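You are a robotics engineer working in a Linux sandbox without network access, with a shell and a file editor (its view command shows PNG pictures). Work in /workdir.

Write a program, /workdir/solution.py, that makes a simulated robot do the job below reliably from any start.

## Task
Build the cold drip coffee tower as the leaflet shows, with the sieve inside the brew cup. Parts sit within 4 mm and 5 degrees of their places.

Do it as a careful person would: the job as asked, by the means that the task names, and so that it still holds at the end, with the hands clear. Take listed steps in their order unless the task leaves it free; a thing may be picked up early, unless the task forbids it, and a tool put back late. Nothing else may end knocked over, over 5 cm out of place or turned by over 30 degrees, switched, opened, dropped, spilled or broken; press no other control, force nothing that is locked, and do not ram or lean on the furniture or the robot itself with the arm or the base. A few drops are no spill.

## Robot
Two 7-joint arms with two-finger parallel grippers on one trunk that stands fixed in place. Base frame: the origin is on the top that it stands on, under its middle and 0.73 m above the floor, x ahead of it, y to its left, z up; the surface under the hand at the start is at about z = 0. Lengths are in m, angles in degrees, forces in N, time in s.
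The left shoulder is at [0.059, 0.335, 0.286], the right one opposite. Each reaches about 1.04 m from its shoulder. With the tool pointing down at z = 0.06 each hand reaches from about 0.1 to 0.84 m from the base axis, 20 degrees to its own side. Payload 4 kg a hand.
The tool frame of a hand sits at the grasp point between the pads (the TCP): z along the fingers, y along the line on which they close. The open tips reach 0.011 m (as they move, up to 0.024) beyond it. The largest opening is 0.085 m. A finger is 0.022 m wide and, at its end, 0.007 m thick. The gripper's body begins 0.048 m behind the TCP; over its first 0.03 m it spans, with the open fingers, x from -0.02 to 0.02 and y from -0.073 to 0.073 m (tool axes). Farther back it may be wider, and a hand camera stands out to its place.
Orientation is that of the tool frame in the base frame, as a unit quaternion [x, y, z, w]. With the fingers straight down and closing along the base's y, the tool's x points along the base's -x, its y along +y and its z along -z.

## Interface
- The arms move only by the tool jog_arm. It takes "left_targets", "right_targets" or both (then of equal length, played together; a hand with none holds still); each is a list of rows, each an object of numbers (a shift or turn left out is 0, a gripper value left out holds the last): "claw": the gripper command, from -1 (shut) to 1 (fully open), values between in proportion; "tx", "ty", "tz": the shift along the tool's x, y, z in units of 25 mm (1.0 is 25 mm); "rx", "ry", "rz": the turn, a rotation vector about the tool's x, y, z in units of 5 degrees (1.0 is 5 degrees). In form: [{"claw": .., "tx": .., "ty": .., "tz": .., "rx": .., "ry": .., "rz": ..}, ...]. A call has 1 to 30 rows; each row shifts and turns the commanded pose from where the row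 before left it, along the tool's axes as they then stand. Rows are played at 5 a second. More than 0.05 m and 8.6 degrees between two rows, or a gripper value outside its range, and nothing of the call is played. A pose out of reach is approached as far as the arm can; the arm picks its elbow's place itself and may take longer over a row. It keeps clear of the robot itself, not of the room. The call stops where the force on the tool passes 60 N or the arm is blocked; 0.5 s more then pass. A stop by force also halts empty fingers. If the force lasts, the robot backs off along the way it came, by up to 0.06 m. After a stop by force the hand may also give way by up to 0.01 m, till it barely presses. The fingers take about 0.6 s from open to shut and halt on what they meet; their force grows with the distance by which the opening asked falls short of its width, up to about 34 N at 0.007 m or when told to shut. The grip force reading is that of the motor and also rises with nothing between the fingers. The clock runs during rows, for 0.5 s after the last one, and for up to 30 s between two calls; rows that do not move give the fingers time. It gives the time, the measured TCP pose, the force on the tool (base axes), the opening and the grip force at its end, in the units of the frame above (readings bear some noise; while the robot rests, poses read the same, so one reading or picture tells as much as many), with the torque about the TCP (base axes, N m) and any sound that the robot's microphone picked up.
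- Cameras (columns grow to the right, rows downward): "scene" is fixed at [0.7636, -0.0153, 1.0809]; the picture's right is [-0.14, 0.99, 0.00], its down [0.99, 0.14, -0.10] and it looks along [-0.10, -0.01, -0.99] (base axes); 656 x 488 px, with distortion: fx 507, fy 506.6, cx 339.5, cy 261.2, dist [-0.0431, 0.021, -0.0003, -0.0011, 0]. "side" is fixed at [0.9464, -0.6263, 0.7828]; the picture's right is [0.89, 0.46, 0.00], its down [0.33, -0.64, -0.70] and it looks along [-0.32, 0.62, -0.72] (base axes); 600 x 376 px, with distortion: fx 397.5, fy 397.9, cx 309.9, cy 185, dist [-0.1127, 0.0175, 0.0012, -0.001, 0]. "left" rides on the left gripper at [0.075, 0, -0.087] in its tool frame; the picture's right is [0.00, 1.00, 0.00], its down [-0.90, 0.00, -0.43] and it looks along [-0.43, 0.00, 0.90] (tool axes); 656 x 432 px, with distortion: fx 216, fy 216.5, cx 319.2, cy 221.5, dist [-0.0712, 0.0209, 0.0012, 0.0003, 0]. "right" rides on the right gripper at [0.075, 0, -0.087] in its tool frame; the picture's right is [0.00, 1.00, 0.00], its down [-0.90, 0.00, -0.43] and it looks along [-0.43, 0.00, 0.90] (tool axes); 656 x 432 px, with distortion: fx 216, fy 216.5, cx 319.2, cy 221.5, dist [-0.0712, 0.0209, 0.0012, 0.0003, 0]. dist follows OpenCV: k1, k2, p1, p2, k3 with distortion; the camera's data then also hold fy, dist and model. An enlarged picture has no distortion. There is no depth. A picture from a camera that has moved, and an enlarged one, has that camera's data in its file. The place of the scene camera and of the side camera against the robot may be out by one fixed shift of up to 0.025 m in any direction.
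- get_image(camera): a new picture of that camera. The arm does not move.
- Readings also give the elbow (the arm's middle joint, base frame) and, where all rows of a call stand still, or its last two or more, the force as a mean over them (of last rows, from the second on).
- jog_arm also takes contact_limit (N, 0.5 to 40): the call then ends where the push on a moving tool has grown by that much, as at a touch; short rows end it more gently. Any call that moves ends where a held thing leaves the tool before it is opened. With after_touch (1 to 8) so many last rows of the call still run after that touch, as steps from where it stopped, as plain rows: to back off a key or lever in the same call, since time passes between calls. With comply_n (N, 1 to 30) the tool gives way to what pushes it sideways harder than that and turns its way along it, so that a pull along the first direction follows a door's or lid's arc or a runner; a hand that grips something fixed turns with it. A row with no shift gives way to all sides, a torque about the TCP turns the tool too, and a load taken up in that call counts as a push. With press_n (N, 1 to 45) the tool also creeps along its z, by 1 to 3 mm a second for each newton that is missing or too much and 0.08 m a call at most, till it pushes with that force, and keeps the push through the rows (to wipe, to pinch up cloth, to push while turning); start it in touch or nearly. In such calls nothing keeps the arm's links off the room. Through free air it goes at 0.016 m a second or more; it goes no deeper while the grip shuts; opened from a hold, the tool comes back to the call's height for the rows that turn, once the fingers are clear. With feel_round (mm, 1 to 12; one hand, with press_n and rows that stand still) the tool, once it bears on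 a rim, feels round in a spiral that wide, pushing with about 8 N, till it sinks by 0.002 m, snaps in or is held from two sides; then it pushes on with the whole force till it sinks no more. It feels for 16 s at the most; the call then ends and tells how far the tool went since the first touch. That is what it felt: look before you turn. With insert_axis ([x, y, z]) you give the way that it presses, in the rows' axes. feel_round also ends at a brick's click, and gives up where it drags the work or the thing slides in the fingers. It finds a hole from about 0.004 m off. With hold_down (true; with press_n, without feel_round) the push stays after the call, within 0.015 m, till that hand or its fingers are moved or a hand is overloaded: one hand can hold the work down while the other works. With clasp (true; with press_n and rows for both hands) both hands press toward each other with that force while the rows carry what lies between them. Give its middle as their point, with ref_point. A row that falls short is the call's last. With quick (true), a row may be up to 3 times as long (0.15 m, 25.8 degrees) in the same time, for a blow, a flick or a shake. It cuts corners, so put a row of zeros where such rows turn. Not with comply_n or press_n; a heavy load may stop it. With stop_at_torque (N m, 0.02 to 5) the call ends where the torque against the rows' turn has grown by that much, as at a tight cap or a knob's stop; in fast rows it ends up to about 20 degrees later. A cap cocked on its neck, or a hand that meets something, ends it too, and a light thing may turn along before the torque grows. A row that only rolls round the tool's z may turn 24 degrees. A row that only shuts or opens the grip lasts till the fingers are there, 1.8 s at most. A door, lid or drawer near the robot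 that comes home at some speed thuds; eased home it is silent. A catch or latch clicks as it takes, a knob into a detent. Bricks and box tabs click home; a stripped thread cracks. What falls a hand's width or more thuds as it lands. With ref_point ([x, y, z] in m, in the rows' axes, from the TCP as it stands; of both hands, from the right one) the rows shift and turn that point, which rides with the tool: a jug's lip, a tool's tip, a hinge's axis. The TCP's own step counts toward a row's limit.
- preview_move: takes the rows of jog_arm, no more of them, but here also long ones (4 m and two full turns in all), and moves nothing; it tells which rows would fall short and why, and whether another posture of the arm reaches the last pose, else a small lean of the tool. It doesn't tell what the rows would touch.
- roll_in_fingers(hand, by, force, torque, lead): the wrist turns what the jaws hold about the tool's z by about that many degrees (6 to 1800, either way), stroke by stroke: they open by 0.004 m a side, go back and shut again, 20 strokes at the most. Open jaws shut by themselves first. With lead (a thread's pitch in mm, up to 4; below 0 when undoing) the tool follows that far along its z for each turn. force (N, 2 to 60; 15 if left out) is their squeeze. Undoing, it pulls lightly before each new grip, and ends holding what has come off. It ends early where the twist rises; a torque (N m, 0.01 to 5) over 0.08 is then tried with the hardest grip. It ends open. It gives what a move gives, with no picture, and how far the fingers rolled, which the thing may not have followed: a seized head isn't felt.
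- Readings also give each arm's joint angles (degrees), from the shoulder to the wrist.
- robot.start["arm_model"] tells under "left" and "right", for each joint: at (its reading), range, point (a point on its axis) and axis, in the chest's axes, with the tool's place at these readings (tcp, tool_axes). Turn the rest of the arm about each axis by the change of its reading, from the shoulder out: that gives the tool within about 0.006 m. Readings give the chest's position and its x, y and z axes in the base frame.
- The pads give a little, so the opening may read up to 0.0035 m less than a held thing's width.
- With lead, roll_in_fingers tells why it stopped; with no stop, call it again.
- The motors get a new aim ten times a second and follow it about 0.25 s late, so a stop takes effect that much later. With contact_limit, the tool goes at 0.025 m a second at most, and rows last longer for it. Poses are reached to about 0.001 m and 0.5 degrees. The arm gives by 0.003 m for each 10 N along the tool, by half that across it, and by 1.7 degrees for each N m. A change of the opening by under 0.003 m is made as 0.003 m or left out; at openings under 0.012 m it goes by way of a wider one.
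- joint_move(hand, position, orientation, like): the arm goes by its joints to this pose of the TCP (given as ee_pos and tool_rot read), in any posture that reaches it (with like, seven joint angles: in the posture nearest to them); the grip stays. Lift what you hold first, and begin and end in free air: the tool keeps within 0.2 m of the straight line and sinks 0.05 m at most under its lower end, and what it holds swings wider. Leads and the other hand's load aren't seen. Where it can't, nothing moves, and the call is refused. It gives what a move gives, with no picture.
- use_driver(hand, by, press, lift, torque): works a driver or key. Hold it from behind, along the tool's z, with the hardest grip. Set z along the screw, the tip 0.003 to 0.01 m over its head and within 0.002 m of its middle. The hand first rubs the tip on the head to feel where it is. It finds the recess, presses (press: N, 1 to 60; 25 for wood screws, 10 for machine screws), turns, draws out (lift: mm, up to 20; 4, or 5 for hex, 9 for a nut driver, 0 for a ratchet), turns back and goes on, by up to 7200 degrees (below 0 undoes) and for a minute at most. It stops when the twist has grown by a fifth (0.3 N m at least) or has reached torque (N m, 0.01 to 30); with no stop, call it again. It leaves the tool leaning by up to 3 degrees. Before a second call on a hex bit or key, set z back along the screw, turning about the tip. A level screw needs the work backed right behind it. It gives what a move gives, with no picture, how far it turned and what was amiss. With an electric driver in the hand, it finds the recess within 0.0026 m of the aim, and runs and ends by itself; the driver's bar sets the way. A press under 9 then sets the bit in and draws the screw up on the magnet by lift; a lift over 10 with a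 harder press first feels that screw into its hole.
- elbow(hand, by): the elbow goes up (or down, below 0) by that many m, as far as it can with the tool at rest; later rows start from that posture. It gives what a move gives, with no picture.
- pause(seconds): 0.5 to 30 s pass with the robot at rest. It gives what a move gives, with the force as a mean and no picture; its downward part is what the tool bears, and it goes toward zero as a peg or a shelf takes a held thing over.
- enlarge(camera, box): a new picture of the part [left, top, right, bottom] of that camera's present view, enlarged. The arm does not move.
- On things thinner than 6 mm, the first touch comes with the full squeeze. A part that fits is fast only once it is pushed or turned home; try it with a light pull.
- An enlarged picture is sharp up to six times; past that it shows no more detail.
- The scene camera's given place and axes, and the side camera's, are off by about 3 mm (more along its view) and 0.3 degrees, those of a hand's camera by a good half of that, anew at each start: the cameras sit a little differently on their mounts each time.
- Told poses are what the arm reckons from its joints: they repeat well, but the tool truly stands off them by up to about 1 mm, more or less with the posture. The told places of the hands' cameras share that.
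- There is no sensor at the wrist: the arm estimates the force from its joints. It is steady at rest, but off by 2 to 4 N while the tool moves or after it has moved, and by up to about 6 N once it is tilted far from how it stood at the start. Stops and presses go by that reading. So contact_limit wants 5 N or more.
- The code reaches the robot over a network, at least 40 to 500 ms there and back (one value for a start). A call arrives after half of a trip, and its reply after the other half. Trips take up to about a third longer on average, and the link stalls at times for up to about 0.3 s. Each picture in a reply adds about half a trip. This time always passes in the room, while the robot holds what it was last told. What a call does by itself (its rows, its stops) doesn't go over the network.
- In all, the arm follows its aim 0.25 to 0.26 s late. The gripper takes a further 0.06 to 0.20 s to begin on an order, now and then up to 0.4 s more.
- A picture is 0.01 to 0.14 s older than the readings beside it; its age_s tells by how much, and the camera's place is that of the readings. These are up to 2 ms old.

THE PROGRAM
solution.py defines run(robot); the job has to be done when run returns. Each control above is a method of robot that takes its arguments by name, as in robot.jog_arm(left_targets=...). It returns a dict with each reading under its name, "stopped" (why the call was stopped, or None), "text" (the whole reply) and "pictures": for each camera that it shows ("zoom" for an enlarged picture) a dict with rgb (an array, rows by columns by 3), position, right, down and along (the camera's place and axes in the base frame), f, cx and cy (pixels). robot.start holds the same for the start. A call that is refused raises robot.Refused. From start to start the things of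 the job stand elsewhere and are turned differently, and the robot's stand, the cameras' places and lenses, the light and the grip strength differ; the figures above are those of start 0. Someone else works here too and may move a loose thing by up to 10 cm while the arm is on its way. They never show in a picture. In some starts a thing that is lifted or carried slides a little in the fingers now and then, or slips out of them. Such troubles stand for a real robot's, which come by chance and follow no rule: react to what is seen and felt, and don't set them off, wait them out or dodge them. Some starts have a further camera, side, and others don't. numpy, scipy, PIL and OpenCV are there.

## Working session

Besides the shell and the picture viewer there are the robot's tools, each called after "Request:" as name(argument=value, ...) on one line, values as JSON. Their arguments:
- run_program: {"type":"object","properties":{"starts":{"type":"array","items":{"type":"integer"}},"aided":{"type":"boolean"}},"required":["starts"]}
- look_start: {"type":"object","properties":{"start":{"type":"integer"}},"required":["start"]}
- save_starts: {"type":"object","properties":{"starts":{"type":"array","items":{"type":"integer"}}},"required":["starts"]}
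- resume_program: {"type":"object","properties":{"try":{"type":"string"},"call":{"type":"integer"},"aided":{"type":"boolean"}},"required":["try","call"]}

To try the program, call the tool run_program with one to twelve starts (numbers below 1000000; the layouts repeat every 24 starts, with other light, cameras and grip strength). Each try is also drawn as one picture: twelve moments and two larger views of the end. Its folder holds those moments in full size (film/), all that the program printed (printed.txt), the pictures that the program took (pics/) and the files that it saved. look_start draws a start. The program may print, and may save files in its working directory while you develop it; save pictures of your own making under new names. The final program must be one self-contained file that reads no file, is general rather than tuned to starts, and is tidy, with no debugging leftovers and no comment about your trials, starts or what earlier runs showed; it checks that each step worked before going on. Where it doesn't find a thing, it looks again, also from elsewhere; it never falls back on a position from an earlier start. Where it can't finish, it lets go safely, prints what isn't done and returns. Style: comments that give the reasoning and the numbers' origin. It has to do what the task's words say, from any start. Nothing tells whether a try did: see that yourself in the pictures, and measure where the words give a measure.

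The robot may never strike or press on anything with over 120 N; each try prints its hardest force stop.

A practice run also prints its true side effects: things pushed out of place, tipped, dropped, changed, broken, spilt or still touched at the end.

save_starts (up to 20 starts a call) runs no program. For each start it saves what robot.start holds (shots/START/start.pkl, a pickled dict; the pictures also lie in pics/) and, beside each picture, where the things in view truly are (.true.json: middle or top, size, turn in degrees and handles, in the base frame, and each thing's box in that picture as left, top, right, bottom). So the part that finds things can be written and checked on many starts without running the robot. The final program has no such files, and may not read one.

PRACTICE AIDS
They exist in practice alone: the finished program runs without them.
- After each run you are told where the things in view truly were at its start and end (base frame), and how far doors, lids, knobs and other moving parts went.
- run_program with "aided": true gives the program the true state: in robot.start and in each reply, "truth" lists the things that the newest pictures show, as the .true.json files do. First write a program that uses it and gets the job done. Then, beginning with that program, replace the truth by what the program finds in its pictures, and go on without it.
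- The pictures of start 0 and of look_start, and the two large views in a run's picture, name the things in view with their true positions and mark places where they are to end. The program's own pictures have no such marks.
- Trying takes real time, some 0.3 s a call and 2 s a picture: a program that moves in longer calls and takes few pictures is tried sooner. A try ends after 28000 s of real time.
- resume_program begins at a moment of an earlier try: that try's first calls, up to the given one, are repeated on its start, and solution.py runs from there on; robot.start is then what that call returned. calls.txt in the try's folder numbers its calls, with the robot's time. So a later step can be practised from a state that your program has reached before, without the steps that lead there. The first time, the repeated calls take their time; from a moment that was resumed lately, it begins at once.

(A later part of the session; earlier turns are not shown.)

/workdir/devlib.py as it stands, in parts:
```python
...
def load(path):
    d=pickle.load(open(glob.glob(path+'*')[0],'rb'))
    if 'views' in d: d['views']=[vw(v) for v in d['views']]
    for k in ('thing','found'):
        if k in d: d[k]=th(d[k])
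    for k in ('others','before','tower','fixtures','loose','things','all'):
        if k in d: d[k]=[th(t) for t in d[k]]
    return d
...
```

```bash
cd /workdir && cat src/e_table.py src/f_plan.py
```

```text
# ---------------------------------------------------------------- what is where

KIT = [RING] * 2 + [RESERVOIR, CARAFE, CUP, DISH, LID, SIEVE] + [LONG_POST] * 3 + [SHORT_POST] * 3 + [ROD]
TILE = 120 * MM  # a part looks much the same anywhere within a square this wide
FALLEN = (0, 90, 180, 78, 102, 54, 25)  # the tilts at which a part is sought that does not stand, the likeliest first
SURE, LIKELY = 0.45, 0.3  # likeness at which a part counts as found anywhere, and where it is expected


def likeness(views, thing, others):
    colours = [Template(view, [thing], others, MM, True).shares(np.zeros((1, 6)))[1][0] for view in views]
    return agreement(views, [thing], others) * np.mean(colours)


def tiles(low, high):
    """The middles of the squares that cover a level rectangle."""
    counts = np.ceil((high - low)[:2] / TILE).astype(int)
    lines = [(a + b) / 2 + TILE * (np.arange(count) - (count - 1) / 2) for a, b, count in zip(low, high, counts)]
    return [np.array([x, y, low[2]]) for x in lines[0] for y in lines[1]]


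def best_view(views, point):
    return min(views, key=lambda view: np.max(np.abs(view.project(point) / view.size - 0.5)))


class Table:
    """The tower as far as it is built, the loose parts, and what they are laid out on."""

    def __init__(self):
        self.tower, self.loose, self.fixtures = [], [], []
        self.mirages = []  # finds that a closer look has not borne out
        self.lost = {}  # for a shape, where a part of it was last seen
        self.first_view, self.first_parts = None, []  # the scene as it was laid out
        self.changes = None  # which of its pixels may now show a lost part
        self.stand = None
        self.level = MAT
        self.back = 0.0  # the x behind which the leaflet may stand
        self.foot = None  # the middle of the base itself, which the play of the upper storeys does not move

    def begin(self, base):
        self.tower, self.foot = [base], base.middle
        # The leaflet's board stands behind the mat, 0.13 m or more from the base's middle.
        self.back, self.level = base.pose.p[0] - 0.13, base.pose.p[2]

    def things(self, *without):
        return [thing for thing in self.tower + self.loose + self.fixtures if thing not in without]

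    def missing(self):
        shapes = list(KIT)
        for thing in self.tower[1:] + self.loose:
            shapes.remove(thing.shape)
        return shapes

    def lose(self, thing):
        if thing in self.loose:
            self.loose.remove(thing)
            self.lost[thing.shape] = thing.middle

    def note_changes(self, view):
        """A lost part can only be where the scene looks different than at first, or where it stood itself."""
        # In the blurred root of the brightness the grain stays under 0.02, and the glass of the carafe makes 0.04.
        exposure = np.median(self.first_view.tone / view.tone, (0, 1))
        difference = np.abs(cv2.GaussianBlur(view.tone * exposure - self.first_view.tone, (0, 0), 0.8)).max(2)
        self.changes = (difference > 0.03).astype(np.uint8)
        for part in self.first_parts:
            if part.shape in self.missing() and not any(map(part.matches, self.loose)):
                cv2.fillConvexPoly(self.changes, cv2.convexHull(view.project(part.skin).astype(np.int32)), 1)

    def credit(self, thing, shifts=np.zeros((1, 3))):
        """How far a find at each of the shifts is to be believed, from 0 to 1: wood's edges look much like parts."""
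        # A part is moved by 0.1 m at most, and one that falls seldom rolls much farther.
        away = norm((thing.middle + shifts - self.lost.get(thing.shape, thing.middle + shifts))[:, :2])
        credit = np.interp(away, (0.15, 0.3), (1, 0.7))
        if self.changes is not None:
            skin = thing.skin
            pixels = self.first_view.project(shifts[:, None] + skin[::len(skin) // 24]).round().astype(int)
            column, row = np.moveaxis(np.clip(pixels, 0, self.first_view.size - 1), -1, 0)
            credit *= np.interp(self.changes[row, column].mean(1), (0.2, 0.7), (0.3, 1))
        return credit

    def move_tower(self, found, slid):
        """Takes over the poses found for the tower's parts. Unless it has slid, they only tell how its top stands."""
        for thing, there in zip(self.tower, found):
            thing.pose = there.pose
        if slid:
            self.foot = self.tower[0].middle

    def off_leaflet(self, points):
        """The distance from the leaflet's board, which leans back and is 0.27 m high."""
        return np.maximum((points[..., 0] - self.back + 0.5 * points[..., 2]) * 0.9, points[..., 2] - 0.28)

    def clearance(self, clouds, without=(), hand=None):
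        """The least distance of each cloud of points from the things, the leaflet and another hand."""
        points = clouds.reshape(-1, 3)
        gaps = np.minimum(self.off_leaflet(points), Shape.BORDER)
        if hand:
            gaps = np.minimum(gaps, hand.gap(points))
        low, high = points.min(0), points.max(0)
        for thing in self.things(*without):
            first, last = thing.box(Shape.BORDER)
            if np.all(first < high) and np.all(last > low):
                near = np.flatnonzero((points[:, 2] < last[2]) & (points[:, 1] > first[1]) & (points[:, 1] < last[1]))
                gaps[near] = np.minimum(gaps[near], thing.gap(points[near]))
        return gaps.reshape(clouds.shape[:-1]).min(-1)

    def has_room(self, thing):
        """Whether the thing can be there, given what is known; a fit may be some millimetres out."""
        skin = thing.skin
        others = self.things() if thing.shape is STAND else self.tower + self.loose  # a part may stand in a fixture
        if self.off_leaflet(thing.middle) < 0:  # which is full of pictures of the parts
            return False
        return all(np.mean(other.gap(skin) < 1 * MM) < 0.15 and other.gap(thing.middle) > -3 * MM
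                   and norm(other.middle - thing.middle) > 15 * MM for other in others)

    def confirm(self, views, things):
        """Follows the things where they have shifted a little. Returns those that should be in sight and are not."""
        absent = []
        for thing in things:
            view, others = best_view(views, thing.middle), self.things(thing)
            if view.shows(thing.skin, others).mean() < 0.4 or view.frames(thing.skin).mean() < 0.9:
                continue
            found, _ = locate([view], thing, others, spans((7, 7, 0)), spans((2, 2, 1), (1, 1, 0)), True, 1)
            if likeness([view], found, others) < LIKELY:
                absent.append(thing)
            elif thing.upright:
                thing.pose = thing.pose.shifted((found.middle - thing.middle) * (1, 1, 0))
        return absent

    def guesses(self, shape, views, places, tilt):
        """The best rough matches of the shape, tilted so far in any direction, in the tiles round the places."""
        blur = 3 * MM if tilt else 2.5 * MM
        shifts = lattice(spans((TILE / 2 / MM, TILE / 2 / MM, 0)), blur, 0)
        sway = np.sin(tilt) * max(shape.height / 2, shape.radius)
        axes = around(1 + int(sway * np.pi / blur / 1.4)) * np.sin(tilt) + UP * np.cos(tilt)
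        found = []
        for place in places:
            view = best_view(views, place)
            spots = place + shifts[:, :3] + UP * shape.radius
            colours = view.layers(2.0)[[DIRECTIONS + COLOURS.index(colour) for colour, _, _ in shape.paint]].max(0)
            pixels = np.clip((view.project(spots) / 2).astype(int) + 1, 0, np.array(colours.shape[::-1]) - 1)
            if tilt and np.sum(in_sight(spots[colours[pixels[:, 1], pixels[:, 0]] > 0.5], view.pose.p, self.things())) < 5:
                continue
            for axis in axes:
                thing = Thing(shape, shape.resting(place, axis, self.level))
                credit = self.credit(thing, shifts[:, :3])
                near, credit = shifts[credit > LIKELY], credit[credit > LIKELY]
                if len(near) == 0:
                    continue
                scores = Template(view, [thing], (), blur, True).scores(near) * credit
                for _ in range(3):
                    best = np.argmax(scores)
                    found.append((scores[best], Thing(shape, thing.pose.shifted(near[best, :3])), view))
                    scores[norm(near - near[best]) < 20 * MM] = 0
        return sorted(found, key=lambda guess: -guess[0])

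    def fit(self, view, thing, tilt):
        """Fits a rough match closely. One picture hardly tells height or tilt, so what lies flat is kept on the mat."""
        others, shape = self.tower + self.loose, thing.shape
        if tilt == 90:
            coarse, fine = spans((4, 4, 0), (0, 0, 12)), spans((2, 2, 0), (0, 0, 4))
        elif tilt % 180:
            coarse, fine = leeway(thing, (4, 4, 0), 12), leeway(thing, (2, 2, 10), 4, 1)
        else:
            coarse, fine = spans((4, 4, 0)), leeway(thing, (2, 2, 10 if shape.holes else 2), 0, 1)
        thing, _ = locate([view], thing, others, coarse, fine, True, 1)
        if shape.holes:
            thing, = spun([view], [thing], others)
            thing = thing.twisted(refine([view], [thing], others, fine), thing.middle)
        sunk = max(shape.resting(thing.middle, thing.pose.axis, self.level).p[2] - thing.pose.p[2], 0)
        sight = view.pose.p - thing.middle
        return Thing(shape, thing.pose.shifted(sight * sunk / sight[2]))

    def find(self, shape, views, places, tilts=(0,)):
        """The best match of the shape that is not a part known already, with its likeness."""
        best, best_likeness = None, 0
        for tilt in tilts:
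            tried = []
            for _, thing, view in self.guesses(shape, views, places, tilt * DEG):
                if any(map(thing.matches, tried)) or not self.has_room(thing):
                    continue
                tried.append(thing)
                thing = self.fit(view, thing, tilt)
                value = likeness([view], thing, self.tower + self.loose) * self.credit(thing)[0]
                value *= 0.7 ** sum(map(thing.matches, self.mirages))
                if value > best_likeness and self.has_room(thing):
                    best, best_likeness = thing, value
                if len(tried) == 6:
                    break
            if best_likeness > SURE + 0.15:
                break
        return best, best_likeness

    def gather(self, views, places, tilts=(0,)):
        """Looks for the missing parts, tilted as given. A ring cannot stand on its edge."""
        for shape in self.missing():
            thing, value = self.find(shape, views, places, [tilt for tilt in tilts if tilt <= 25 or not shape.holes])
            if value > (SURE if len(tilts) == 1 else LIKELY):
                self.loose.append(thing)

    def note_fixtures(self, views, places):
        """What each part is first seen standing in or on stays there when the part is taken."""
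        def under(shapes):
            return [Thing(shapes[thing.shape], Pose(thing.pose.p).raised_to(self.level))
                    for thing in self.loose if thing.shape in shapes and thing.upright]

        self.fixtures = under({LONG_POST: RACK, SHORT_POST: PEG, ROD: BLOCK, RING: BARS})
        # The stand shows only where the reservoir is off it.
        stand, value = self.find(STAND, views, places)
        self.stand = stand if value > SURE else None
        self.fixtures += [self.stand] if self.stand else under({RESERVOIR: STAND})


# ---------------------------------------------------------------- planning

HOVER = 90 * MM  # how far back along its axis the hand looks at a part, before a grip and after one
ARRIVAL = 30 * MM  # a part arrives this high over its mouth, in case it has slid down in the fingers


class Place:
    """Where a part goes: at an offset from the thing that bears it (figures in mm).

    entry: how far it travels from the mouth to its seat. drop: how far above the seat the fingers must let go.
    """

    def __init__(self, support, offset, entry, drop=0):
        self.support, self.offset = support, Pose(np.multiply(offset, MM))
        self.entry, self.drop = entry * MM, drop * MM
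        self.release = (2 if drop else 4) * MM  # each finger opens by this much; less where there is no room

    @property
    def pose(self):
        return self.support.pose * self.offset


class Grasp:
    """The tool's pose in a part's frame, the width held, the room beside each open finger, and how poor a hold it is."""

    def __init__(self, pose, width, slack, cost):
        self.pose, self.width, self.slack, self.cost = pose, width, slack, cost


@functools.cache
def grasps(shape):
    """Every way to hold the shape across its axis, the best first. A ring is held by its rim, between two holes."""
    found = []
    for rank, (width, z0, z1) in enumerate(shape.grips):
        end = fingertip(width)
        stretch = np.outer(np.arange(z0 + 0.25 * MM, z1, 0.5 * MM), UP)
        heights = z1 + np.r_[np.arange(12, -18, -1.5), np.arange(-18, (z0 - z1) / MM, -12)] * MM
        mounts = [Pose(np.zeros(3))]
        tilts = [0] + [sign * tilt for tilt in (8, 15, 22, 30, 45, 60, 75, 90, 105, 120) for sign in (1, -1)]
        if shape.holes:
            rim = Pose(around(6)[1] * (shape.radius - width / 2), turn(-30 * DEG * UP))
            mounts, tilts = [rim, rim * spins(2)[1]], [0]
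        for tilt in tilts:
            R, options, kept = turn((0, tilt * DEG, 0)) @ DOWN, [], []
            # The pad's working face is 18 mm wide and reaches from 2 to 30 mm behind the tip; off draws it back.
            for height, off in itertools.product(heights, np.array((0, 4, 7, 10, 13) if abs(tilt) > 20 else (0,)) * MM):
                pose = Pose((np.sign(tilt) * off, 0, height) - R[:, 2] * (end - 15 * MM), R)
                x, _, z = pose.local(stretch).T
                contact = np.sum((np.abs(x) < 9 * MM) & (z < end - 2 * MM) & (z > end - 30 * MM)) * 0.5 * MM
                if contact >= 3.5 * MM and shape.gap((mounts[0] * pose).at(hand_skin(width + 6 * MM))).min() >= 2 * MM:
                    options.append((abs(tilt) / 18 + 5 * (1 - contact / min(z1 - z0, 28 * MM)) + off / (10 * MM)
                                    + (z1 - height) / (60 * MM) + 3 * rank, pose))
            for cost, pose in sorted(options, key=lambda option: option[0]):
                if all(norm(pose.p - other) > (1 + min(abs(tilt) / 8, 3) + cost / 3 * bool(tilt)) * MM for other in kept):
                    kept.append(pose.p)
                    found += [Grasp(mount * pose, width, slack * MM, cost + extra)
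                              for mount in mounts for slack, extra in ((8, 0), (4, 1.5))]
    return sorted(found, key=lambda grasp: grasp.cost)


class Planner:
    """Chooses hands, grasps and ways. Costs are in no unit: 1 is about as bad as a grasp tilted by 18 degrees."""

    def __init__(self, table, arms):
        self.table, self.arms = table, arms
        self.random = np.random.default_rng(0)
        self.whim = 0.0  # grows with each failure, so that the same choice is not made again

    def other(self, arm):
        return self.arms[1 - self.arms.index(arm)]

    def easiest(self, arm, tools, ways, skin, thing, ample, limit):
        """The cost and index of the best of the tool poses, each of which must also be good when shifted by the ways.

        With no limit to the cost, a choice made earlier is being checked; it may then use up the margins that it left.
        """
        least, bearable, limit = (0, 1.25, np.inf) if limit is None else (1.5 * MM, 1, limit)
        ways = np.array([np.broadcast_to(way, tools.p.shape) for way in ways])
        strains = np.max([arm.strain(tools.shifted(way)) for way in ways], 0)
        costs = 3 * strains ** 2 + 0.1 * np.abs(arm.posture(tools)[3]) + self.whim * self.random.random(len(strains))
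        order = np.argsort(costs)
        order = order[(strains[order] <= bearable) & (costs[order] < limit)]
        order = order[tools[order].at(skin)[..., 2].min(-1) > self.table.level + least + 1 * MM]
        if len(order):  # a sample of the points rules most of them out quickly
            order = order[self.table.clearance(tools[order].at(skin[::11]), [thing]) > least]
        best = None
        for index in order:
            if costs[index] >= limit - 0.1:
                break
            cloud = tools[index].at(skin)
            gap = self.table.clearance(cloud + ways[:, index, None], [thing]).min()
            cost = costs[index] + 3 * max(0, 1 - gap / ample) ** 2
            if gap > least and cost < limit:
                limit, best = cost, index
        return (np.inf, None) if best is None else (limit, best)

    def taking(self, arm, thing, grasp, turns, limit=None):
        tools = thing.pose * turns * grasp.pose
        ways = [np.zeros(3), -tools.axis * HOVER / 2, -tools.axis * HOVER, UP * 60 * MM]
        return self.easiest(arm, tools, ways, hand_skin(grasp.width + 2 * grasp.slack), thing, 10 * MM, limit)

    def setting(self, arm, thing, held, width, place, limit=None):
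        """The cost and the tool's pose for letting go there, with the tool at the pose held in the part's frame."""
        tools = place.pose.shifted(UP * place.drop) * spins(thing.shape.turns) * held
        ways = [np.zeros(3), -tools.axis * HOVER, UP * (place.entry - place.drop + ARRIVAL)]
        skin = np.r_[hand_skin(width), hand_skin(width + 2 * place.release)]
        cost, index = self.easiest(arm, tools, ways, skin, thing, 4 * MM, limit)
        return cost, None if index is None else tools[index]

    def choose(self, things, place):
        """The arm, the thing, the grasp and its turn that suit both the taking and the setting down; None if none do."""
        best, limit = None, np.inf
        turns = spins(things[0].shape.turns)
        for grasp in grasps(things[0].shape):
            if grasp.cost > limit - 0.3:
                break
            for arm, thing in itertools.product(self.arms, things):
                cost = grasp.cost - 0.5 * arm.side * thing.middle[1] + 0.3 + self.whim * self.random.random()
                taking, index = self.taking(arm, thing, grasp, turns, limit - cost)
                if index is not None:
                    cost += taking
                    cost += self.setting(arm, thing, grasp.pose, grasp.width, place, limit - cost)[0]
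                    if cost < limit:
                        limit, best = cost, (arm, thing, grasp, turns[index:index + 1])
        return best

    def route(self, arm, goal):
        """Poses to pass on the way to the goal: up, across and down, with a way round to a high end if need be."""
        start, skin, without, hand = arm.pose, arm.skin, [arm.load], self.other(arm).hand
        low, high = sorted((start, goal), key=lambda pose: pose.p[2])
        options = []
        for level in low.p[2] + np.arange(0, 0.36, 0.02):
            top = max(level, high.p[2])
            options.append([low.raised_to(level), high.raised_to(top)])
            if level < top - 0.03:
                options += [[low.raised_to(level), via.raised_to(level), via, high] for via in high.shifted(0.17 * around(8))]
        if low is goal:
            options = [stops[::-1] for stops in options]
        # What slips out of a low hand falls less far, so height costs as well as length.
        costs = [norm(np.diff([pose.p for pose in (start, *stops, goal)], axis=0)).sum() + 0.03 * len(stops)
                 + 0.5 * min(pose.p[2] for pose in stops) for stops in options]
        bearable = max(1.3, arm.strain(start) + 0.05, arm.strain(goal) + 0.05)
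        ample = 22 * MM if arm.load else 35 * MM
        best, limit = None, np.inf
        for index in np.argsort(costs):
            if costs[index] >= limit:
                break
            stops = options[index] + [goal]
            *across, down = [arm.line(a, b, 25 * MM) for a, b in zip(stops, stops[1:])]
            if max(arm.strain(leg).max() for leg in (*across, down)) > bearable:
                continue
            clouds = np.concatenate([leg.at(skin) for leg in across])
            gap = min(self.table.clearance(clouds, without, hand).min(), clouds[..., 2].min() - self.table.level)
            cost = costs[index] + 20 * max(0, ample - gap)
            if gap > 4 * MM and cost < limit and self.table.clearance(down.at(skin), without).min() > 1 * MM:
                best, limit = stops, cost
        if best is None:
            raise Trouble(f"the {arm.name} arm has no clear way to {np.round(goal.p, 3)}")
        return best

    def vantage(self, arm, centre, eyes, costs):
        """The easiest tool pose that puts the camera at one of the eyes, each with a cost of its own, facing centre."""
        ahead, across = arm.mount.axis, arm.mount.R[:, 0]
        sights = [frame_on(ahead + aside * across).T for aside in (0, -0.5, 0.5)]
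        rolls = spins(12).R
        R = np.array([frame_on(centre - eye) @ rolls @ sight for eye in eyes for sight in sights]).reshape(-1, 3, 3)
        tools = Pose(np.repeat(eyes, 36, 0) - R @ arm.mount.p, R)
        strains = arm.strain(tools)
        costs = (np.repeat(costs, 36) + 2 * strains ** 2 + 0.6 * angle(tools.axis, -UP) ** 2
                 + 0.15 * norm(turn_between(arm.pose.R, R)))
        for index in np.argsort(costs):
            cloud = tools[index].at(arm.skin)
            gap = self.table.clearance(cloud, [arm.load], self.other(arm).hand)
            if strains[index] < 1 and min(gap, cloud[:, 2].min() - self.table.level) > 45 * MM:
                return tools[index]
        raise Trouble(f"the {arm.name} arm has no place to look from")

    def watch_pose(self, arm, place):
        """Where the other hand sees the held part and what bears it, along the closing line, about which a part swings."""
        watcher, thing = self.other(arm), arm.load
        mouth = place.pose.p + UP * place.entry
        seated = Thing(thing.shape, thing.pose.shifted(place.pose.p - thing.pose.p))
        points = np.r_[seated.skin, thing.skin]
        eyes = np.array([mouth + 0.37 * (np.cos(rise) * around(1, watcher.side * bearing)[0] + np.sin(rise) * UP)
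                         for rise in np.array((20, 30, 42)) * DEG for bearing in np.arange(45, 136, 15) * DEG])
        seen = np.array([in_sight(points, eye, [*self.table.things(thing), arm.hand]).mean() for eye in eyes])
        along = np.abs(unit(eyes - mouth) @ arm.pose.R[:, 1])
        costs = 3 * (1 - seen) + 2 * (1 - along) + 2 * self.whim * self.random.random(len(eyes))
        return self.vantage(watcher, (mouth + thing.middle) / 2, eyes, costs)
```

```bash
cd /workdir && cat t22.py; cat ed.py; cat sm.py; cat dev/hook.py; python - <<'E'
import pickle
s=pickle.load(open('shots/26/start.pkl','rb'))
print([k for k in s])
print(s['arm_model']['right']['range'], s['arm_model']['left']['range'])
for k in s:
    if k not in('pictures','text','arm_model','truth'): print(k,s[k])
E
```

```text
import pickle,numpy as np,json,glob,sys
from scipy.spatial.transform import Rotation as Ro
for n in range(int(sys.argv[1]),int(sys.argv[2])):
    try: s=pickle.load(open(f'/workdir/shots/{n}/start.pkl','rb'))
    except OSError: continue
    for h,sg in (('left',1),('right',-1)):
        j=np.array(s[h+'_joint angles']); p=np.array(s[h+'_ee_pos']); R=Ro.from_quat(s[h+'_tool_rot']).as_matrix()
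        if j[1]<3 or abs(j[0])>60 or j[5]<50 or j[6]<100 or abs(p[1])>0.36 or p[2]<0.23 or p[0]<0.33 or abs(R[0,0]+1)>0.01: print(n,h,p.round(2),j.round().astype(int),R[:,0].round(2))
    t=[x for x in json.load(open(f'/workdir/shots/{n}/pics/000_scene.true.json'))['things'] if x['tilt']>3 and 'leaflet' not in x['name']]
    if t: print('     ',n,n%24,[(x['name'],x['centre'],x['tilt']) for x in t])
    c=s['pictures']['scene']; 
    if n%8==0: print('  cam',n,np.round(c['position'],2),c['rgb'].shape,round(c['f']),s['pictures']['left']['rgb'].shape,round(s['pictures']['left']['f']))
def sub(f,a,b,n=1):
    f='/workdir/src/'+f; s=open(f).read(); assert s.count(a)>=1,(f,a); assert n==0 or s.count(a)==n,(f,a,s.count(a)); open(f,'w').write(s.replace(a,b))
def between(f,a,b,new):
    f='/workdir/src/'+f; s=open(f).read(); assert s.count(a)==1,(f,a,s.count(a)); i=s.index(a); j=s.index(b,i); open(f,'w').write(s[:i]+new+s[j:])
# sm.py RUN : compact summary of all starts of a run
import sys,glob,re,numpy as np
for d in sorted(glob.glob(f'/workdir/runs/{sys.argv[1]}_*'),key=lambda s:int(s.split('start')[-1])):
    try: L=open(d+'/log.txt').read().split('\n')
    except OSError: continue
    pl=[l for l in L if 'PLACED' in l]
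    print('==',d.split('/')[-1],len(pl),'placed',[l for l in L if 'END' in l], 'insertFalse',sum('insert False' in l for l in L))
    last='ready'
    for l in L:
        if 'PLACED' in l: last=' '.join(l.split()[2:4]).split('[')[0]
        if re.search('TROUBLE|TEXT|Traceback|Error|insert False',l): print('   ',l[:150],'| after',last)


# ================= development hook (never in the final program)
import pickle as _pk, time as _tm, traceback as _tb, os as _os
_LOG = open('log.txt', 'w'); _S = dict(n=0, job=None, t0=_tm.time())
np.set_printoptions(precision=2, suppress=True, linewidth=200)
def log(*a):
    j = _S['job']; print('%6.1f' % (j.arms[0].readings['time_s'] if j else 0), *a, file=_LOG, flush=True)
def _th(t):
    return (t.shape.name, np.array(t.pose.p), np.array(t.pose.R))
def _vw(v):
    return dict(pic=dict(rgb=cv2.imencode('.png', (v.rgb * 255 + 0.5).astype(np.uint8))[1], position=np.array(v.told.p), right=np.array(v.told.R[:, 0]), down=np.array(v.told.R[:, 1]),
                         along=np.array(v.told.R[:, 2]), f=v.f, cx=v.centre[0], cy=v.centre[1]), name=v.camera.name, error=v.camera.error.copy(), offset=np.array(v.camera.offset), mat=v.camera.mat,
                shift=np.array(v.shift), hands=[(np.array(h.pose.p), np.array(h.pose.R), h.low, h.high) for h in v.hands])
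def _dump(tag, **kw):
    _S['n'] += 1; name = 'd%03d_%s.pkl' % (_S['n'], tag.replace(' ', '_'))
    _pk.dump(kw, open(name, 'wb')); return name
def _desc(t):
    return '%s %s tilt %.1f' % (t.shape.name, np.round(t.pose.p * 1000, 1), angle(t.pose.axis, UP) / DEG)
def _wrap(owner, name, after=None, before=None):
    old = owner[name] if isinstance(owner, dict) else getattr(owner, name)
    def new(*a, **k):
        t = _tm.process_time(); b = before(*a, **k) if before else None
        r = old(*a, **k)
        if after: after(r, b, _tm.process_time() - t, *a, **k)
        return r
    if isinstance(owner, dict): owner[name] = new
    else: setattr(owner, name, new)
def _loc(r, b, dt, views, thing, others, coarse, fine, coloured=False, count=3, trust=0):
    if coloured: return
    n = _dump('loc_' + thing.shape.name, views=[_vw(v) for v in views], thing=_th(thing), found=_th(r[0]), others=[_th(o) for o in others], coarse=coarse, fine=fine)
    log('  locate', n[:4], _desc(r[0]), 'moved', (r[0].middle - thing.middle) * 1000, '%.1fdeg' % (norm(turn_between(thing.pose.R, r[0].pose.R)) / DEG), 'agr', np.array([agreement([v], [r[0]], others) for v in views]), 'shifts', *[v.shift * 1000 for v in views], '%.1fs' % dt)
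_wrap(globals(), 'locate', _loc)
def _gather(r, b, dt, self, views, places, tilts=(0,)):
    if len(b) + len(self.tower) == 16: return
    n = _dump('gather', views=[_vw(v) for v in views], places=places, tilts=tilts, before=b, tower=[_th(t) for t in self.tower], fixtures=[_th(t) for t in self.fixtures], loose=[_th(t) for t in self.loose], level=self.level, truth=_S['truth'])
    log('gather', n[:4], '%.1fs' % dt, 'missing', [s.name for s in self.missing()])
    for t in self.loose[len(b):]: log('   ', _desc(t), '%.2f' % likeness([best_view(views, t.middle)], t, self.things(t)), 'credit', self.credit(t))
_wrap(Table, 'gather', _gather, lambda self, *a: [_th(t) for t in self.loose])
_wrap(Table, 'note_changes', lambda r, b, dt, self, v: log('changes', _dump('changes', views=[_vw(v), _vw(self.first_view)], changes=self.changes)[:4]))
def _confirm(r, b, dt, self, views, things):
    n = _dump('confirm', views=[_vw(v) for v in views], things=[_th(t) for t in things], all=[_th(t) for t in self.things()]) if r else '-'
    log('  confirm', n[:4], [(t.shape.name, round(float(likeness([best_view(views, t.middle)], t, self.things(t))), 2)) for t in things], 'ABSENT' * bool(r), [t.shape.name for t in r])
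_wrap(Table, 'confirm', _confirm)
_wrap(Table, 'note_fixtures', lambda r, b, dt, self, *a: log('stand', self.stand and _desc(self.stand)))
_wrap(globals(), 'calibrate', lambda r, b, dt, views, *a: log('calibrate', views[0].camera.name, _desc(r), views[0].camera.error[:3] * 1000, views[0].camera.error[3:] / DEG, np.array([agreement([v], [r], ()) for v in views]), *[v.shift * 1000 for v in views]))
_wrap(Planner, 'choose', lambda r, b, dt, *a: log('CHOOSE', r and (r[0].name, _desc(r[1]), 'tilt %.0f' % (angle(r[2].pose.axis, -UP) / DEG), r[2].pose.p * 1000, 'slack', r[2].slack, 'cost %.2f' % r[2].cost), '%.1fs' % dt))
def _move(r, b, dt, self, goal, *a, **k):
    e = norm(self.pose.p - goal.p) * 1000
    j = np.array(self.readings[self.name + '_joint angles'])
    if _S.get('verbose') or e > 2 or np.any(np.abs(j) > (168, 120, 168, 142, 168, 114, 170)):
        log('    move', self.name, goal.p, 'err %.1f mm %.2f deg' % (e, norm(turn_between(self.pose.R, goal.R)) / DEG), 'j', j.round().astype(int), 'pred', np.round(np.array(self.posture(self.pose)[1:]) / DEG).astype(int), 'strain %.2f' % self.strain(self.pose))
_wrap(Arm, 'move', _move)
_wrap(Arm, 'feel', lambda r, b, dt, self, *a: log('  feel', self.name, 'left %.1f' % (r * 1000), 'F', np.array(self.readings[self.name + '_ft_force']), 'j', np.round(self.readings[self.name + '_joint angles']).astype(int), self.readings['stopped'] or ''))
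_wrap(Arm, 'grip', lambda r, b, dt, self, w: log('  grip', self.name, '%.1f -> %.1f' % (w * 1000, self.opening * 1000), self.readings[self.name + '_gripper_force']))
def _jog(r, b, dt, self, *a, **k):
    t = self.readings['text'].split('time_s')[0].strip()
    snd = [l for l in self.readings['text'].split('\n') if 'sound' in l.lower() or 'heard' in l.lower()]
    if len(t) > 2 or snd: log('    TEXT', t[:200], snd)
_wrap(Arm, 'jog', _jog)
_wrap(Planner, 'route', lambda r, b, dt, self, arm, goal: (dt > 3 or _S.get('verbose')) and log('    route', arm.name, len(r), '%.1fs' % dt))
_wrap(Job, 'insert', lambda r, b, dt, self, arm, place, d: log('  insert', r, 'miss %.1f' % (self.miss(arm.load, place, place.drop) * 1000)))
_wrap(Job, 'next_step', lambda r, b, dt, self: log('PLACED', _desc(self.table.tower[-1]), 'off', (self.table.tower[-1].middle - self.table.foot)[:2] * 1000, 'cpu %.0f real %.0f' % (dt, _tm.time() - _S['t0'])))
_old_trouble = Trouble.__init__
def _tr(self, msg): _old_trouble(self, msg); log('TROUBLE', msg)
Trouble.__init__ = _tr
def dev(job, robot):
    job.build(); job.finish()
# ---- snapshots for resume_program
import io as _io, base64 as _b64, zlib as _zl
class _Pk(_pk.Pickler):
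    def persistent_id(self, o):
        if o is _S.get('robot'): return ('robot',)
        if o is _S['robot'].Refused: return ('refused',)
        if isinstance(o, np.ndarray) and o.dtype == np.float32 and o.ndim == 3: return ('zip', _zl.compress((np.clip(o, 0, 1) * 255 + 0.5).astype(np.uint8).tobytes()), o.shape)
        if isinstance(o, Shape): return ('shape', o.name)
        if isinstance(o, type) and globals().get(o.__name__) is o: return ('class', o.__name__)
        if isinstance(o, np.ndarray) and o.dtype == np.uint8 and o.ndim == 3: return ('image', o.shape)
class _Up(_pk.Unpickler):
    def persistent_load(self, i):
        if i[0] == 'robot': return _S['robot']
        if i[0] == 'refused': return _S['robot'].Refused
        if i[0] == 'zip': return np.frombuffer(_zl.decompress(i[1]), np.uint8).reshape(i[2]) / np.float32(255)
        if i[0] == 'image': return np.zeros(i[1], np.uint8)
        if i[0] == 'class': return globals()[i[1]]
        return next(s for s in globals().values() if isinstance(s, Shape) and s.name == i[1])
def _snap(tag):
    f = _io.BytesIO(); _Pk(f).dump(_S['job']); name = 's%04d_%s.pkl' % (_S['calls'], tag.replace(' ', '_'))
    open(name, 'wb').write(f.getvalue()); log('SNAP', name)
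_SEEN = {}
def _truth(tr):
    _S['truth'] = tr; j = _S['job']
    for t in (tr['things'] if isinstance(tr, dict) else tr):
        if t['name'] in ('green counter mat', 'platter'): continue
        c = np.array(t.get('centre', (0, 0, 0))); old = _SEEN.setdefault(t['name'], [])
        if not any(norm(c - o) < 0.004 for o in old):
            old.append(c)
            if _S['calls'] > 12 and not any(norm(x.middle - c) < 0.004 for x in j.table.things()) and not any(a.load and norm(a.load.middle - c) < 0.004 for a in j.arms): log('      TRUTH', t['name'], c * 1000, 'tilt', t.get('tilt'))
class _Counted:
    def __init__(self, robot): self._r = robot; self.start = robot.start; self.Refused = robot.Refused
    def __getattr__(self, name):
        def call(**k):
            _S['calls'] += 1
            if _S.get('pending'): _truth(_S.pop('pending'))
            r = getattr(self._r, name)(**k)
            if r.get('truth'): _S['pending'] = r['truth']; _S['truth'] = r['truth']
            return r
        return call
_wrap(Job, 'next_step', lambda r, b, dt, self: _snap('step%d' % (len(self.table.tower) - 1)))
_wrap(Job, 'get_ready', lambda r, b, dt, self: _snap('ready'))
_wrap(Job, 'survey', None, lambda self: _snap('survey'))
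_RESUME = None
def run(robot):
    robot = _S['robot'] = _Counted(robot); _S['truth'] = robot.start.get('truth'); _S['calls'] = 0
    if _RESUME:
        _S['calls'] = _RESUME[0]; job = _Up(_io.BytesIO(_zl.decompress(_b64.b64decode(_RESUME[1])))).load()
        fresh = Table()
        for k, v in vars(fresh).items(): vars(job.table).setdefault(k, v)
    else:
        job = Job(robot)
    _S['job'] = job
    try:
        if _RESUME and 'survey' in _RESUME[2]:
            job.failures = min(job.failures, 1); job.survey()
        dev(job, robot)
    except Exception:
        log(_tb.format_exc()); print(_tb.format_exc()[-1200:])
    import resource; log('END real %.0f rss %d MB' % (_tm.time() - _S['t0'], resource.getrusage(0).ru_maxrss / 1024))
['stopped', 'text', 'time_s', 'left_ee_pos', 'left_tool_rot', 'left_ft_force', 'left_ft_torque', 'left_gripper_width', 'left_gripper_force', 'left_joint angles', 'left_elbow', 'right_ee_pos', 'right_tool_rot', 'right_ft_force', 'right_ft_torque', 'right_gripper_width', 'right_gripper_force', 'right_joint angles', 'right_elbow', 'chest position', 'chest axes', 'pictures', 'arm_model']
[[-175.0, 175.0], [-126.0, 126.0], [-175.0, 175.0], [2.0, 145.0], [-175.0, 175.0], [-117.0, 117.0], [-175.0, 175.0]] [[-175.0, 175.0], [-126.0, 126.0], [-175.0, 175.0], [2.0, 145.0], [-175.0, 175.0], [-117.0, 117.0], [-175.0, 175.0]]
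stopped None
time_s 0.0
left_ee_pos [0.4344, 0.1519, 0.3584]
left_tool_rot [0.0, 1.0, 0.0, 0.001]
left_ft_force [0.0, 0.0, 0.0]
left_ft_torque [0.0, 0.0, 0.0]
left_gripper_width 0.0851
left_gripper_force 0.1
left_joint angles [-4.5, 18.4, -42.4, 79.9, 12.4, 86.3, 142.8]
left_elbow [0.1881, 0.3469, 0.6861]
right_ee_pos [0.3874, -0.248, 0.3395]
right_tool_rot [0.0, 1.0, 0.0, 0.001]
right_ft_force [0.0, 0.0, 0.0]
right_ft_torque [0.0, 0.0, 0.0]
right_gripper_width 0.0851
right_gripper_force 0.1
right_joint angles [125.7, -30.5, 78.1, 98.2, 29.8, 88.9, 129.9]
right_elbow [0.19, -0.4932, 0.652]
chest position [-0.0001, -0.0001, 0.2857]
chest axes [[1.0, 0.0, 0.0], [0.0, 1.0, 0.0], [0.0, 0.0, 1.0]]
```

```bash
cd /workdir && cat src/c_vision.py
```

```text
# ---------------------------------------------------------------- seeing

DIRECTIONS = 8  # an edge's direction is told in steps of 22.5 degrees
MAT = 8 * MM  # about the level of the mat's top; the hands' cameras measure it
COLOURS = ("dark", "light", "grey", "brass", "blue", "black")


class Camera:
    """What is learnt about one camera: how it sits off its told place, and the mat's colour in it."""

    def __init__(self, robot, name):
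        self.robot, self.name, self.lens = robot, name, robot.start["pictures"][name]
        self.size = np.array(self.lens["rgb"].shape[1::-1])
        self.error = np.zeros(6)  # shift and turn in the camera's own axes
        self.offset = np.zeros(3)  # shift in the base axes
        self.mat = None

    def look(self, eye, points=None, hands=()):
        """A view from the told pose eye that frames the points, or the whole picture."""
        low, high = np.zeros(2), self.size
        if points is not None:
            q = eye.shifted(self.offset).local(points)
            rays = np.clip(q[:, :2] / np.maximum(q[:, 2:], 0.02), -2, 2)
            square = dot(rays, rays)[:, None]
            k1, k2 = self.lens.get("dist", (0, 0))[:2]
            pixels = rays * (1 + k1 * square + k2 * square ** 2) * self.lens["f"] + (self.lens["cx"], self.lens["cy"])
            low, high = np.clip(pixels.min(0), 0, self.size), np.clip(pixels.max(0), 0, self.size)
            # Past six times there is no more detail, and a square frame keeps the scale moderate.
            half = np.minimum(max(np.max(high - low), self.size[0] / 6), self.size) / 2
            middle = np.clip((low + high) / 2, half, self.size - half)
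            low, high = middle - half, middle + half
        box = [int(value) for value in (*low, *high)]
        picture = self.robot.enlarge(camera=self.name, box=box)["pictures"]["zoom"]
        # A hand camera's told place is off the arm's by a shift that does not turn with the hand, so the arm's is used.
        return View(dict(picture, position=eye.p), self, hands)


class View:
    """An enlarged picture, which has no distortion, with the hands that may stand in front of things in it."""

    def __init__(self, picture, camera, hands=()):
        self.camera, self.hands = camera, list(hands)
        self.told = camera_pose(picture)
        self.shift = np.zeros(3)  # what this one picture is off by
        self.f, self.centre = picture["f"], np.array([picture["cx"], picture["cy"]])
        self.rgb = np.asarray(picture["rgb"], np.float32) / 255
        self.size = np.array(self.rgb.shape[1::-1])
        # The root evens out the contrast between the dark and the bright parts.
        self.tone = cv2.GaussianBlur(np.sqrt(self.rgb + 0.01), (0, 0), 0.8)
        self.layers_at = {}

    @property
    def pose(self):
        error = self.camera.error
        return (self.told * Pose(error[:3], turn(error[3:]))).shifted(self.camera.offset + self.shift)

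    def project(self, points):
        q = self.pose.local(points)
        return q[..., :2] / np.maximum(q[..., 2:], 1e-3) * self.f + self.centre

    def slopes(self, points, about):
        """Pixels that each point moves for a shift along each base axis and a turn about that point: N x 2 x 6."""
        pose = self.pose
        q = pose.local(points)
        depth = np.maximum(q[:, 2], 1e-3)[:, None, None]
        shifts = self.f / depth * (pose.R.T[None, :2] - q[:, :2, None] / depth * pose.R[:, 2])
        return np.concatenate([shifts, np.cross((points - about)[:, None], shifts)], 2)

    def scale(self, point):
        """Pixels per metre at that point."""
        return self.f / np.maximum(self.pose.local(point)[..., 2], 0.03)

    def on_level(self, pixels, z):
        """Where the rays through these pixels meet the level z."""
        pose = self.pose
        rays = np.c_[(pixels - self.centre) / self.f, np.ones(len(pixels))] @ pose.R.T
        return pose.p + rays * ((z - pose.p[2]) / np.minimum(rays[:, 2], -1e-3))[:, None]

    def frames(self, points):
        pixels = self.project(points)
        return np.all((pixels > 3) & (pixels < self.size - 4), -1)

    def shows(self, points, blockers=()):
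        return self.frames(points) & in_sight(points, self.pose.p, list(blockers) + self.hands)

    def marks(self, things, others, spacing):
        """Points and tangents along the visible edges of the things, so many pixels apart, or less on thin ones."""
        points, tangents = [], []
        for thing in things:
            step = min(spacing / self.scale(thing.middle), thing.shape.radius / 4)
            own = thing.shape.edges(thing.pose.local(self.pose.p), step)
            points.append(thing.pose.at(own[0]))
            tangents.append(own[1] @ thing.pose.R.T)
        points, tangents = np.concatenate(points), np.concatenate(tangents)
        seen = self.shows(points, list(things) + list(others))
        return points[seen], tangents[seen]

    def normals(self, points, tangents):
        along = unit(np.einsum("nij,nj->ni", self.slopes(points, points)[..., :3], tangents))
        return along[:, ::-1] * (1, -1)

    def layers(self, shrink):
        """Maps from 0 to 1, made so many times smaller: one for each edge direction, then one for each colour."""
        if shrink not in self.layers_at:
            tone, rgb = (cv2.resize(image, None, fx=1 / shrink, fy=1 / shrink, interpolation=cv2.INTER_AREA)
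                         for image in (self.tone, self.rgb))
            gx, gy = (cv2.Sobel(tone, cv2.CV_32F, *order) / 8 for order in ((1, 0), (0, 1)))
            c, s = (gx * gx - gy * gy).mean(2), 2 * (gx * gy).mean(2)
            power = np.hypot(c, s) + 1e-12
            strength = power / (power + (0.006 + 3 * np.median(power) ** 0.5) ** 2)
            maps = []
            for twice in np.arange(DIRECTIONS) * 2 * np.pi / DIRECTIONS:
                facing = np.maximum((c * np.cos(twice) + s * np.sin(twice)) / power, 0)
                maps.append(cv2.GaussianBlur((strength * facing ** 2).astype(np.float32), (0, 0), 0.7))
            # A blank border takes the points that a shift moves out of the picture.
            maps = np.stack(maps + colour_maps(rgb, self.camera.mat))
            self.layers_at[shrink] = np.pad(maps, ((0, 0), (1, 1), (1, 1)))
        return self.layers_at[shrink]

    def nearest_edges(self, pixels, normals, reach):
        """How many normals' lengths away the best edge within reach lies, and how clear it is, from 0 to 1."""
        if len(pixels) == 0:
            return np.zeros(0), np.zeros(0)
        offsets = np.arange(-reach - 1, reach + 1.01, 0.5)
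        line = pixels[:, None] + offsets[None, :, None] * normals[:, None]
        across = 0
        for side in (-1.2, 0, 1.2):
            at = (line + side * normals[:, None, ::-1] * (1, -1)).astype(np.float32)
            across = across + cv2.remap(self.tone, at[..., 0], at[..., 1], cv2.INTER_LINEAR,
                                        borderMode=cv2.BORDER_REPLICATE) / 3
        slope = np.sqrt(((across[:, 2:] - across[:, :-2]) ** 2).mean(2))
        before, here, after = slope[:, :-2], slope[:, 1:-1], slope[:, 2:]
        grain = 0.004 + 2 * np.percentile(slope, 10)
        clear = here ** 2 / (here ** 2 + grain ** 2) * ((here > before) & (here >= after))
        best = np.argmax(clear * np.sqrt(here) * np.exp(-(offsets[2:-2] / reach) ** 2 * 1.5), 1)
        pick = np.arange(len(pixels)), best
        bend = np.minimum(before[pick] - 2 * here[pick] + after[pick], -1e-9)
        return offsets[2:-2][best] + np.clip(0.25 * (before[pick] - after[pick]) / bend, -0.25, 0.25), clear[pick]

    def misses(self, points, tangents, about, reach):
        """For edge points: the steps to the real edge, their slopes for a twist, and a weight that spares outliers.

        A step is a pixel, or 0.3 mm where that is more: no size here is known more closely.
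        """
        normals = self.normals(points, tangents)
        step = np.maximum(self.scale(points) * 0.3 * MM, 1)[:, None]
        miss, clear = self.nearest_edges(self.project(points), normals * step, reach)
        slopes = np.einsum("ni,nij->nj", normals / step, self.slopes(points, about))
        return miss, slopes, clear * np.maximum(1 - (miss / reach) ** 2, 0) ** 2


def in_sight(points, eye, blockers):
    seen = np.ones(len(points), bool)
    for blocker in blockers:
        seen[seen] = ~blocker.blocks(points[seen], eye)
    return seen


def camera_pose(picture):
    axes = np.stack([picture[key] for key in ("right", "down", "along")], 1)
    return Pose(picture["position"], Rotation.from_matrix(axes).as_matrix())


def tints(rgb):
    """Log ratios of red and of blue to green, and log brightness: the first two hardly change with the light's strength."""
    logs = np.log(rgb + 0.03)
    return logs[..., 0] - logs[..., 1], logs[..., 2] - logs[..., 1], logs.max(-1)


def find_mat(view):
    """The mat's colour, and points all over it. It is the one large, pale green thing within the arms' reach."""
    rgb = cv2.GaussianBlur(view.rgb, (0, 0), 1.5)
    points = view.on_level(np.argwhere(np.ones(rgb.shape[:2]))[:, ::-1], MAT).reshape(rgb.shape)
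    red, blue, bright = tints(rgb)
    # A warm or cold light trades red for blue and leaves their sum alone: -0.16 on the mat, 0 on grey. Wood is redder.
    green = (red + blue < -0.08) & (red < 0.05) & (blue < 0) & (bright > np.log(0.25))
    green &= (np.abs(points[..., 0] - 0.6) < 0.35) & (np.abs(points[..., 1]) < 0.75)
    green = cv2.morphologyEx(green.astype(np.uint8), cv2.MORPH_OPEN, np.ones((3, 3)))
    count, labels, stats, _ = cv2.connectedComponentsWithStats(green)
    if count < 2:
        raise Trouble("the mat is not in sight")
    areas = stats[1:, cv2.CC_STAT_AREA]
    mat = np.isin(labels, 1 + np.flatnonzero(areas > 0.15 * areas.max()))
    return np.median(rgb[mat], 0), points[mat]


def colour_maps(rgb, mat):
    """How much each pixel looks like each of COLOURS, taken against the mat so that cast and exposure drop out."""
    def above(value, limit, width):
        return np.clip((value - limit) / width + 0.5, 0, 1)

    red, blue, bright = (here - there for here, there in zip(tints(cv2.GaussianBlur(rgb, (0, 0), 0.6)), tints(mat)))
    # Measured (warm, pink): steel and china (-0.04, 0.16), light wood (0.3 to 0.8, 0.05), dark wood (0.1 to 0.6, 0.25).
    warm, pink = red - blue, red + blue
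    dim = above(-bright, 0.45, 0.4)
    light = above(warm, 0.17, 0.12) * above(-pink, -0.17, 0.08)
    grey = above(pink, 0.08, 0.06) * above(-np.abs(warm + 0.03), -0.13, 0.1) * above(bright, -0.9, 0.3)
    maps = dict(dark=np.maximum(above(pink, 0.16, 0.06) * above(warm, 0.04, 0.08), above(warm, 0.1, 0.12) * dim),
                light=light, grey=grey, brass=np.maximum(light, grey), blue=above(-warm, 0.17, 0.16), black=dim)
    return [maps[name].astype(np.float32) for name in COLOURS]


class Template:
    """What things at about these poses look like in one view, to be scored at many twists."""

    def __init__(self, view, things, others, blur, coloured=False):
        about = things[0].middle
        shrink = max(1.0, round(2 * blur * view.scale(about)) / 2)
        self.layers = view.layers(shrink)
        points, tangents = view.marks(things, others, 3 * shrink)
        normals = view.normals(points, tangents)
        self.layer = np.round(np.arctan2(normals[:, 1], normals[:, 0]) / np.pi * DIRECTIONS).astype(int) % DIRECTIONS
        self.count = len(points)
        if coloured:
            paint = things[0].shape.paint
            spots = things[0].pose.at(np.concatenate([r * around(10) + UP * z for _, r, z in paint]))
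            colours = np.repeat([DIRECTIONS + COLOURS.index(colour) for colour, _, _ in paint], 10)
            seen = view.shows(spots, [*things, *others])
            points, self.layer = np.r_[points, spots[seen]], np.r_[self.layer, colours[seen]]
        # The points as (column, row, 1) times their depth, which a small twist changes in proportion.
        lens = np.r_[np.c_[np.eye(2) * view.f, view.centre + 0.5 + shrink] / shrink, [UP]] @ view.pose.R.T
        self.points = (lens @ (points - view.pose.p).T).astype(np.float32)
        self.slopes = np.concatenate(np.broadcast_arrays(lens[:, None], np.cross(points - about, lens[:, None])), 2)

    def shares(self, twists):
        """For each twist, from 0 to 1: the share of the edges that are there, and how well the colours suit."""
        x, y, depth = self.points[:, None] + twists.astype(np.float32) @ np.swapaxes(self.slopes, 1, 2).astype(np.float32)
        height, width = self.layers.shape[1:]
        values = self.layers[self.layer, np.clip(y / depth, 0, height - 1).astype(np.int32),
                             np.clip(x / depth, 0, width - 1).astype(np.int32)]
        colours = values[:, self.count:].mean(1) if len(self.layer) > self.count else np.ones(len(twists))
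        return values[:, :self.count].sum(1) / max(self.count, 12), 0.3 + 0.7 * colours

    def scores(self, twists):
        return np.concatenate([np.prod(self.shares(twists[first:first + 4000]), 0) for first in range(0, len(twists), 4000)])


def spans(shift, lean=(0, 0, 0), R=np.eye(3)):
    """Twists as columns: shifts (mm) along the axes of R and turns (degrees) about them, less those that are 0."""
    sizes = np.r_[np.multiply(shift, MM), np.multiply(lean, DEG)]
    return (np.kron(np.eye(2), R) * sizes)[:, sizes > 0]


def leeway(thing, shift, lean, spin=0):
    """Shifts along the base axes, leans across the thing's axis, and a spin about it if it has holes to show one."""
    return np.c_[spans(shift), spans((0, 0, 0), (lean, lean, spin if thing.shape.holes else 0), thing.pose.R)]


def lattice(free, step, size, most=np.inf):
    """Twists up to each column of free, spaced so that a thing of that size moves by step from one to the next."""
    lengths = norm(free[:3].T) + size * norm(free[3:].T)
    counts = np.minimum(np.round(lengths / step), most).astype(int)
    lines = [np.arange(-count, count + 1) * step / length for count, length in zip(counts, lengths)]
    return np.stack(np.meshgrid(*lines), -1).reshape(-1, len(lines)) @ free.T


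def peaks(views, things, others, free, coloured=False, count=1):
    """The things, moved together to each of the best few matches within free, sought from coarse to fine."""
    size = things[0].shape.bound

    def apart(twists):
        return norm(twists[:, :3]) + size * norm(twists[:, 3:])

    def rate(templates, twists):  # of equal matches the nearest wins
        return sum(template.scores(twists) * template.count ** 0.5 for template in templates) - 1e-3 * apart(twists)

    coarse = min(2.4 * MM, size / 18, apart(free.T).max() / 3)
    while np.prod(2 * np.round(apart(free.T) / coarse) + 1) > 30000:
        coarse *= 1.1
    twists = lattice(free, coarse, size)
    scores = rate([Template(view, things, others, coarse, coloured) for view in views], twists)
    for _ in range(count):
        best = twists[np.argmax(scores)]
        scores[apart(twists - best) < 3.5 * coarse] = -1
        found, blur = things, coarse
        while True:
            found = [thing.twisted(best, found[0].middle) for thing in found]
            if blur < 0.7 * MM:
                break
            blur *= 0.6
            templates = [Template(view, found, others, blur, coloured) for view in views]
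            best, steps = np.zeros(6), lattice(free, blur, size, 1)
            for _ in range(3):
                best = best + steps[np.argmax(rate(templates, best + steps))]
        yield found


def search(views, things, others, free):
    return next(peaks(views, things, others, free))


def spun(views, things, others):
    """The things, turned together about the first one's axis to where its three holes match best."""
    first = things[0]
    options = [[thing.twisted(np.r_[0, 0, 0, first.pose.axis * spin * DEG], first.middle) for thing in things]
               for spin in range(-60, 60, 2)]
    return max(options, key=lambda option: sum(Template(view, option, others, MM).scores(np.zeros((1, 6)))[0] for view in views))


def refine(views, things, others, free, reaches=(4, 3, 2, 2)):
    """The twist about the first thing's middle that lays the edges on those seen. free's columns are likely twists."""
    about = things[0].middle
    marks = [view.marks(things, others, 5) for view in views]
    amounts = np.zeros(free.shape[1])
    for reach in reaches:
        move = Pose(np.zeros(3)).twisted(free @ amounts, about)
        normal, right = np.eye(len(amounts)), -amounts
        for view, (points, tangents) in zip(views, marks):
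            miss, slopes, weights = view.misses(move.at(points), tangents @ move.R.T, about, reach)
            weighted = (slopes @ free).T * discounted(weights)
            normal, right = normal + weighted @ slopes @ free, right + weighted @ miss
        amounts = amounts + np.linalg.solve(normal, right)
    return free @ amounts


def discounted(weights):
    """Points along one outline err together, so a view counts as 30 independent points of 0.5 px at the most."""
    return weights * min(1, 30 / max(weights.sum(), 1)) / 0.5 ** 2


def agreement(views, things, others):
    """The share of the visible edges that are found where they should be."""
    found = np.concatenate([view.misses(*view.marks(things, others, 5), things[0].middle, 2.5)[2] for view in views])
    return found.sum() / max(len(found), 25)


def locate(views, thing, others, coarse, fine, coloured=False, count=3, trust=0.04):
    """The thing as it fits the views best, sought within coarse and then fitted within fine, and its agreement.

    Unless another pose agrees better by more than trust, it is taken to be about where it was expected.
    """
    fits = []
    for start, in [[thing], *peaks(views, [thing], others, coarse, coloured, count)]:
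        found = start.twisted(refine(views, [start], others, fine), start.middle)
        fits.append((found, agreement(views, [found], others)))
    return max(fits, key=lambda fit: fit[1] + trust * (fit is fits[0]))


def calibrate(views, thing, free):
    """Fits a hand camera's error, and the thing's pose, to views of it from several sides.

    The camera is told to within about 2.5 mm and 0.2 degrees, and the arm adds some tenths of a mm at each posture.
    """
    camera, about = views[0].camera, thing.middle
    mount, wobble = np.diag([2.5 * MM] * 3 + [0.2 * DEG] * 3), 0.4 * MM
    count = free.shape[1]
    amounts = np.zeros(count + 6 + 3 * len(views))
    for step, reach in enumerate((2, 5, 3, 2, 2)):
        now = thing.twisted(free @ amounts[:count], about)
        normal, right = np.eye(len(amounts)), -amounts
        for index, view in enumerate(views):
            own = slice(count + 6 + 3 * index, count + 9 + 3 * index)
            view.shift = wobble * amounts[own]
            points, tangents = view.marks([now], (), 5)
            miss, slopes, weights = view.misses(points, tangents, about, reach)
            eye, shift = view.pose, slopes[:, :3]
            if step == 0:  # too far out as yet to tell which edge is which, so the match as a whole leads
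                miss = shift @ (search([view], [now], (), spans((10, 10, 0)))[0].middle - now.middle)
                weights = np.ones(len(miss))
            rows = np.zeros((len(miss), len(amounts)))
            rows[:, :count] = slopes @ free
            rows[:, count:count + 6] = -np.c_[shift @ eye.R, np.cross(points - eye.p, shift) @ eye.R] @ mount
            rows[:, own] = -shift * wobble
            weighted = rows.T * discounted(weights)
            normal, right = normal + weighted @ rows, right + weighted @ miss
        amounts = amounts + np.linalg.solve(normal, right)
        camera.error = mount @ amounts[count:count + 6]
    return thing.twisted(free @ amounts[:count], about)
```

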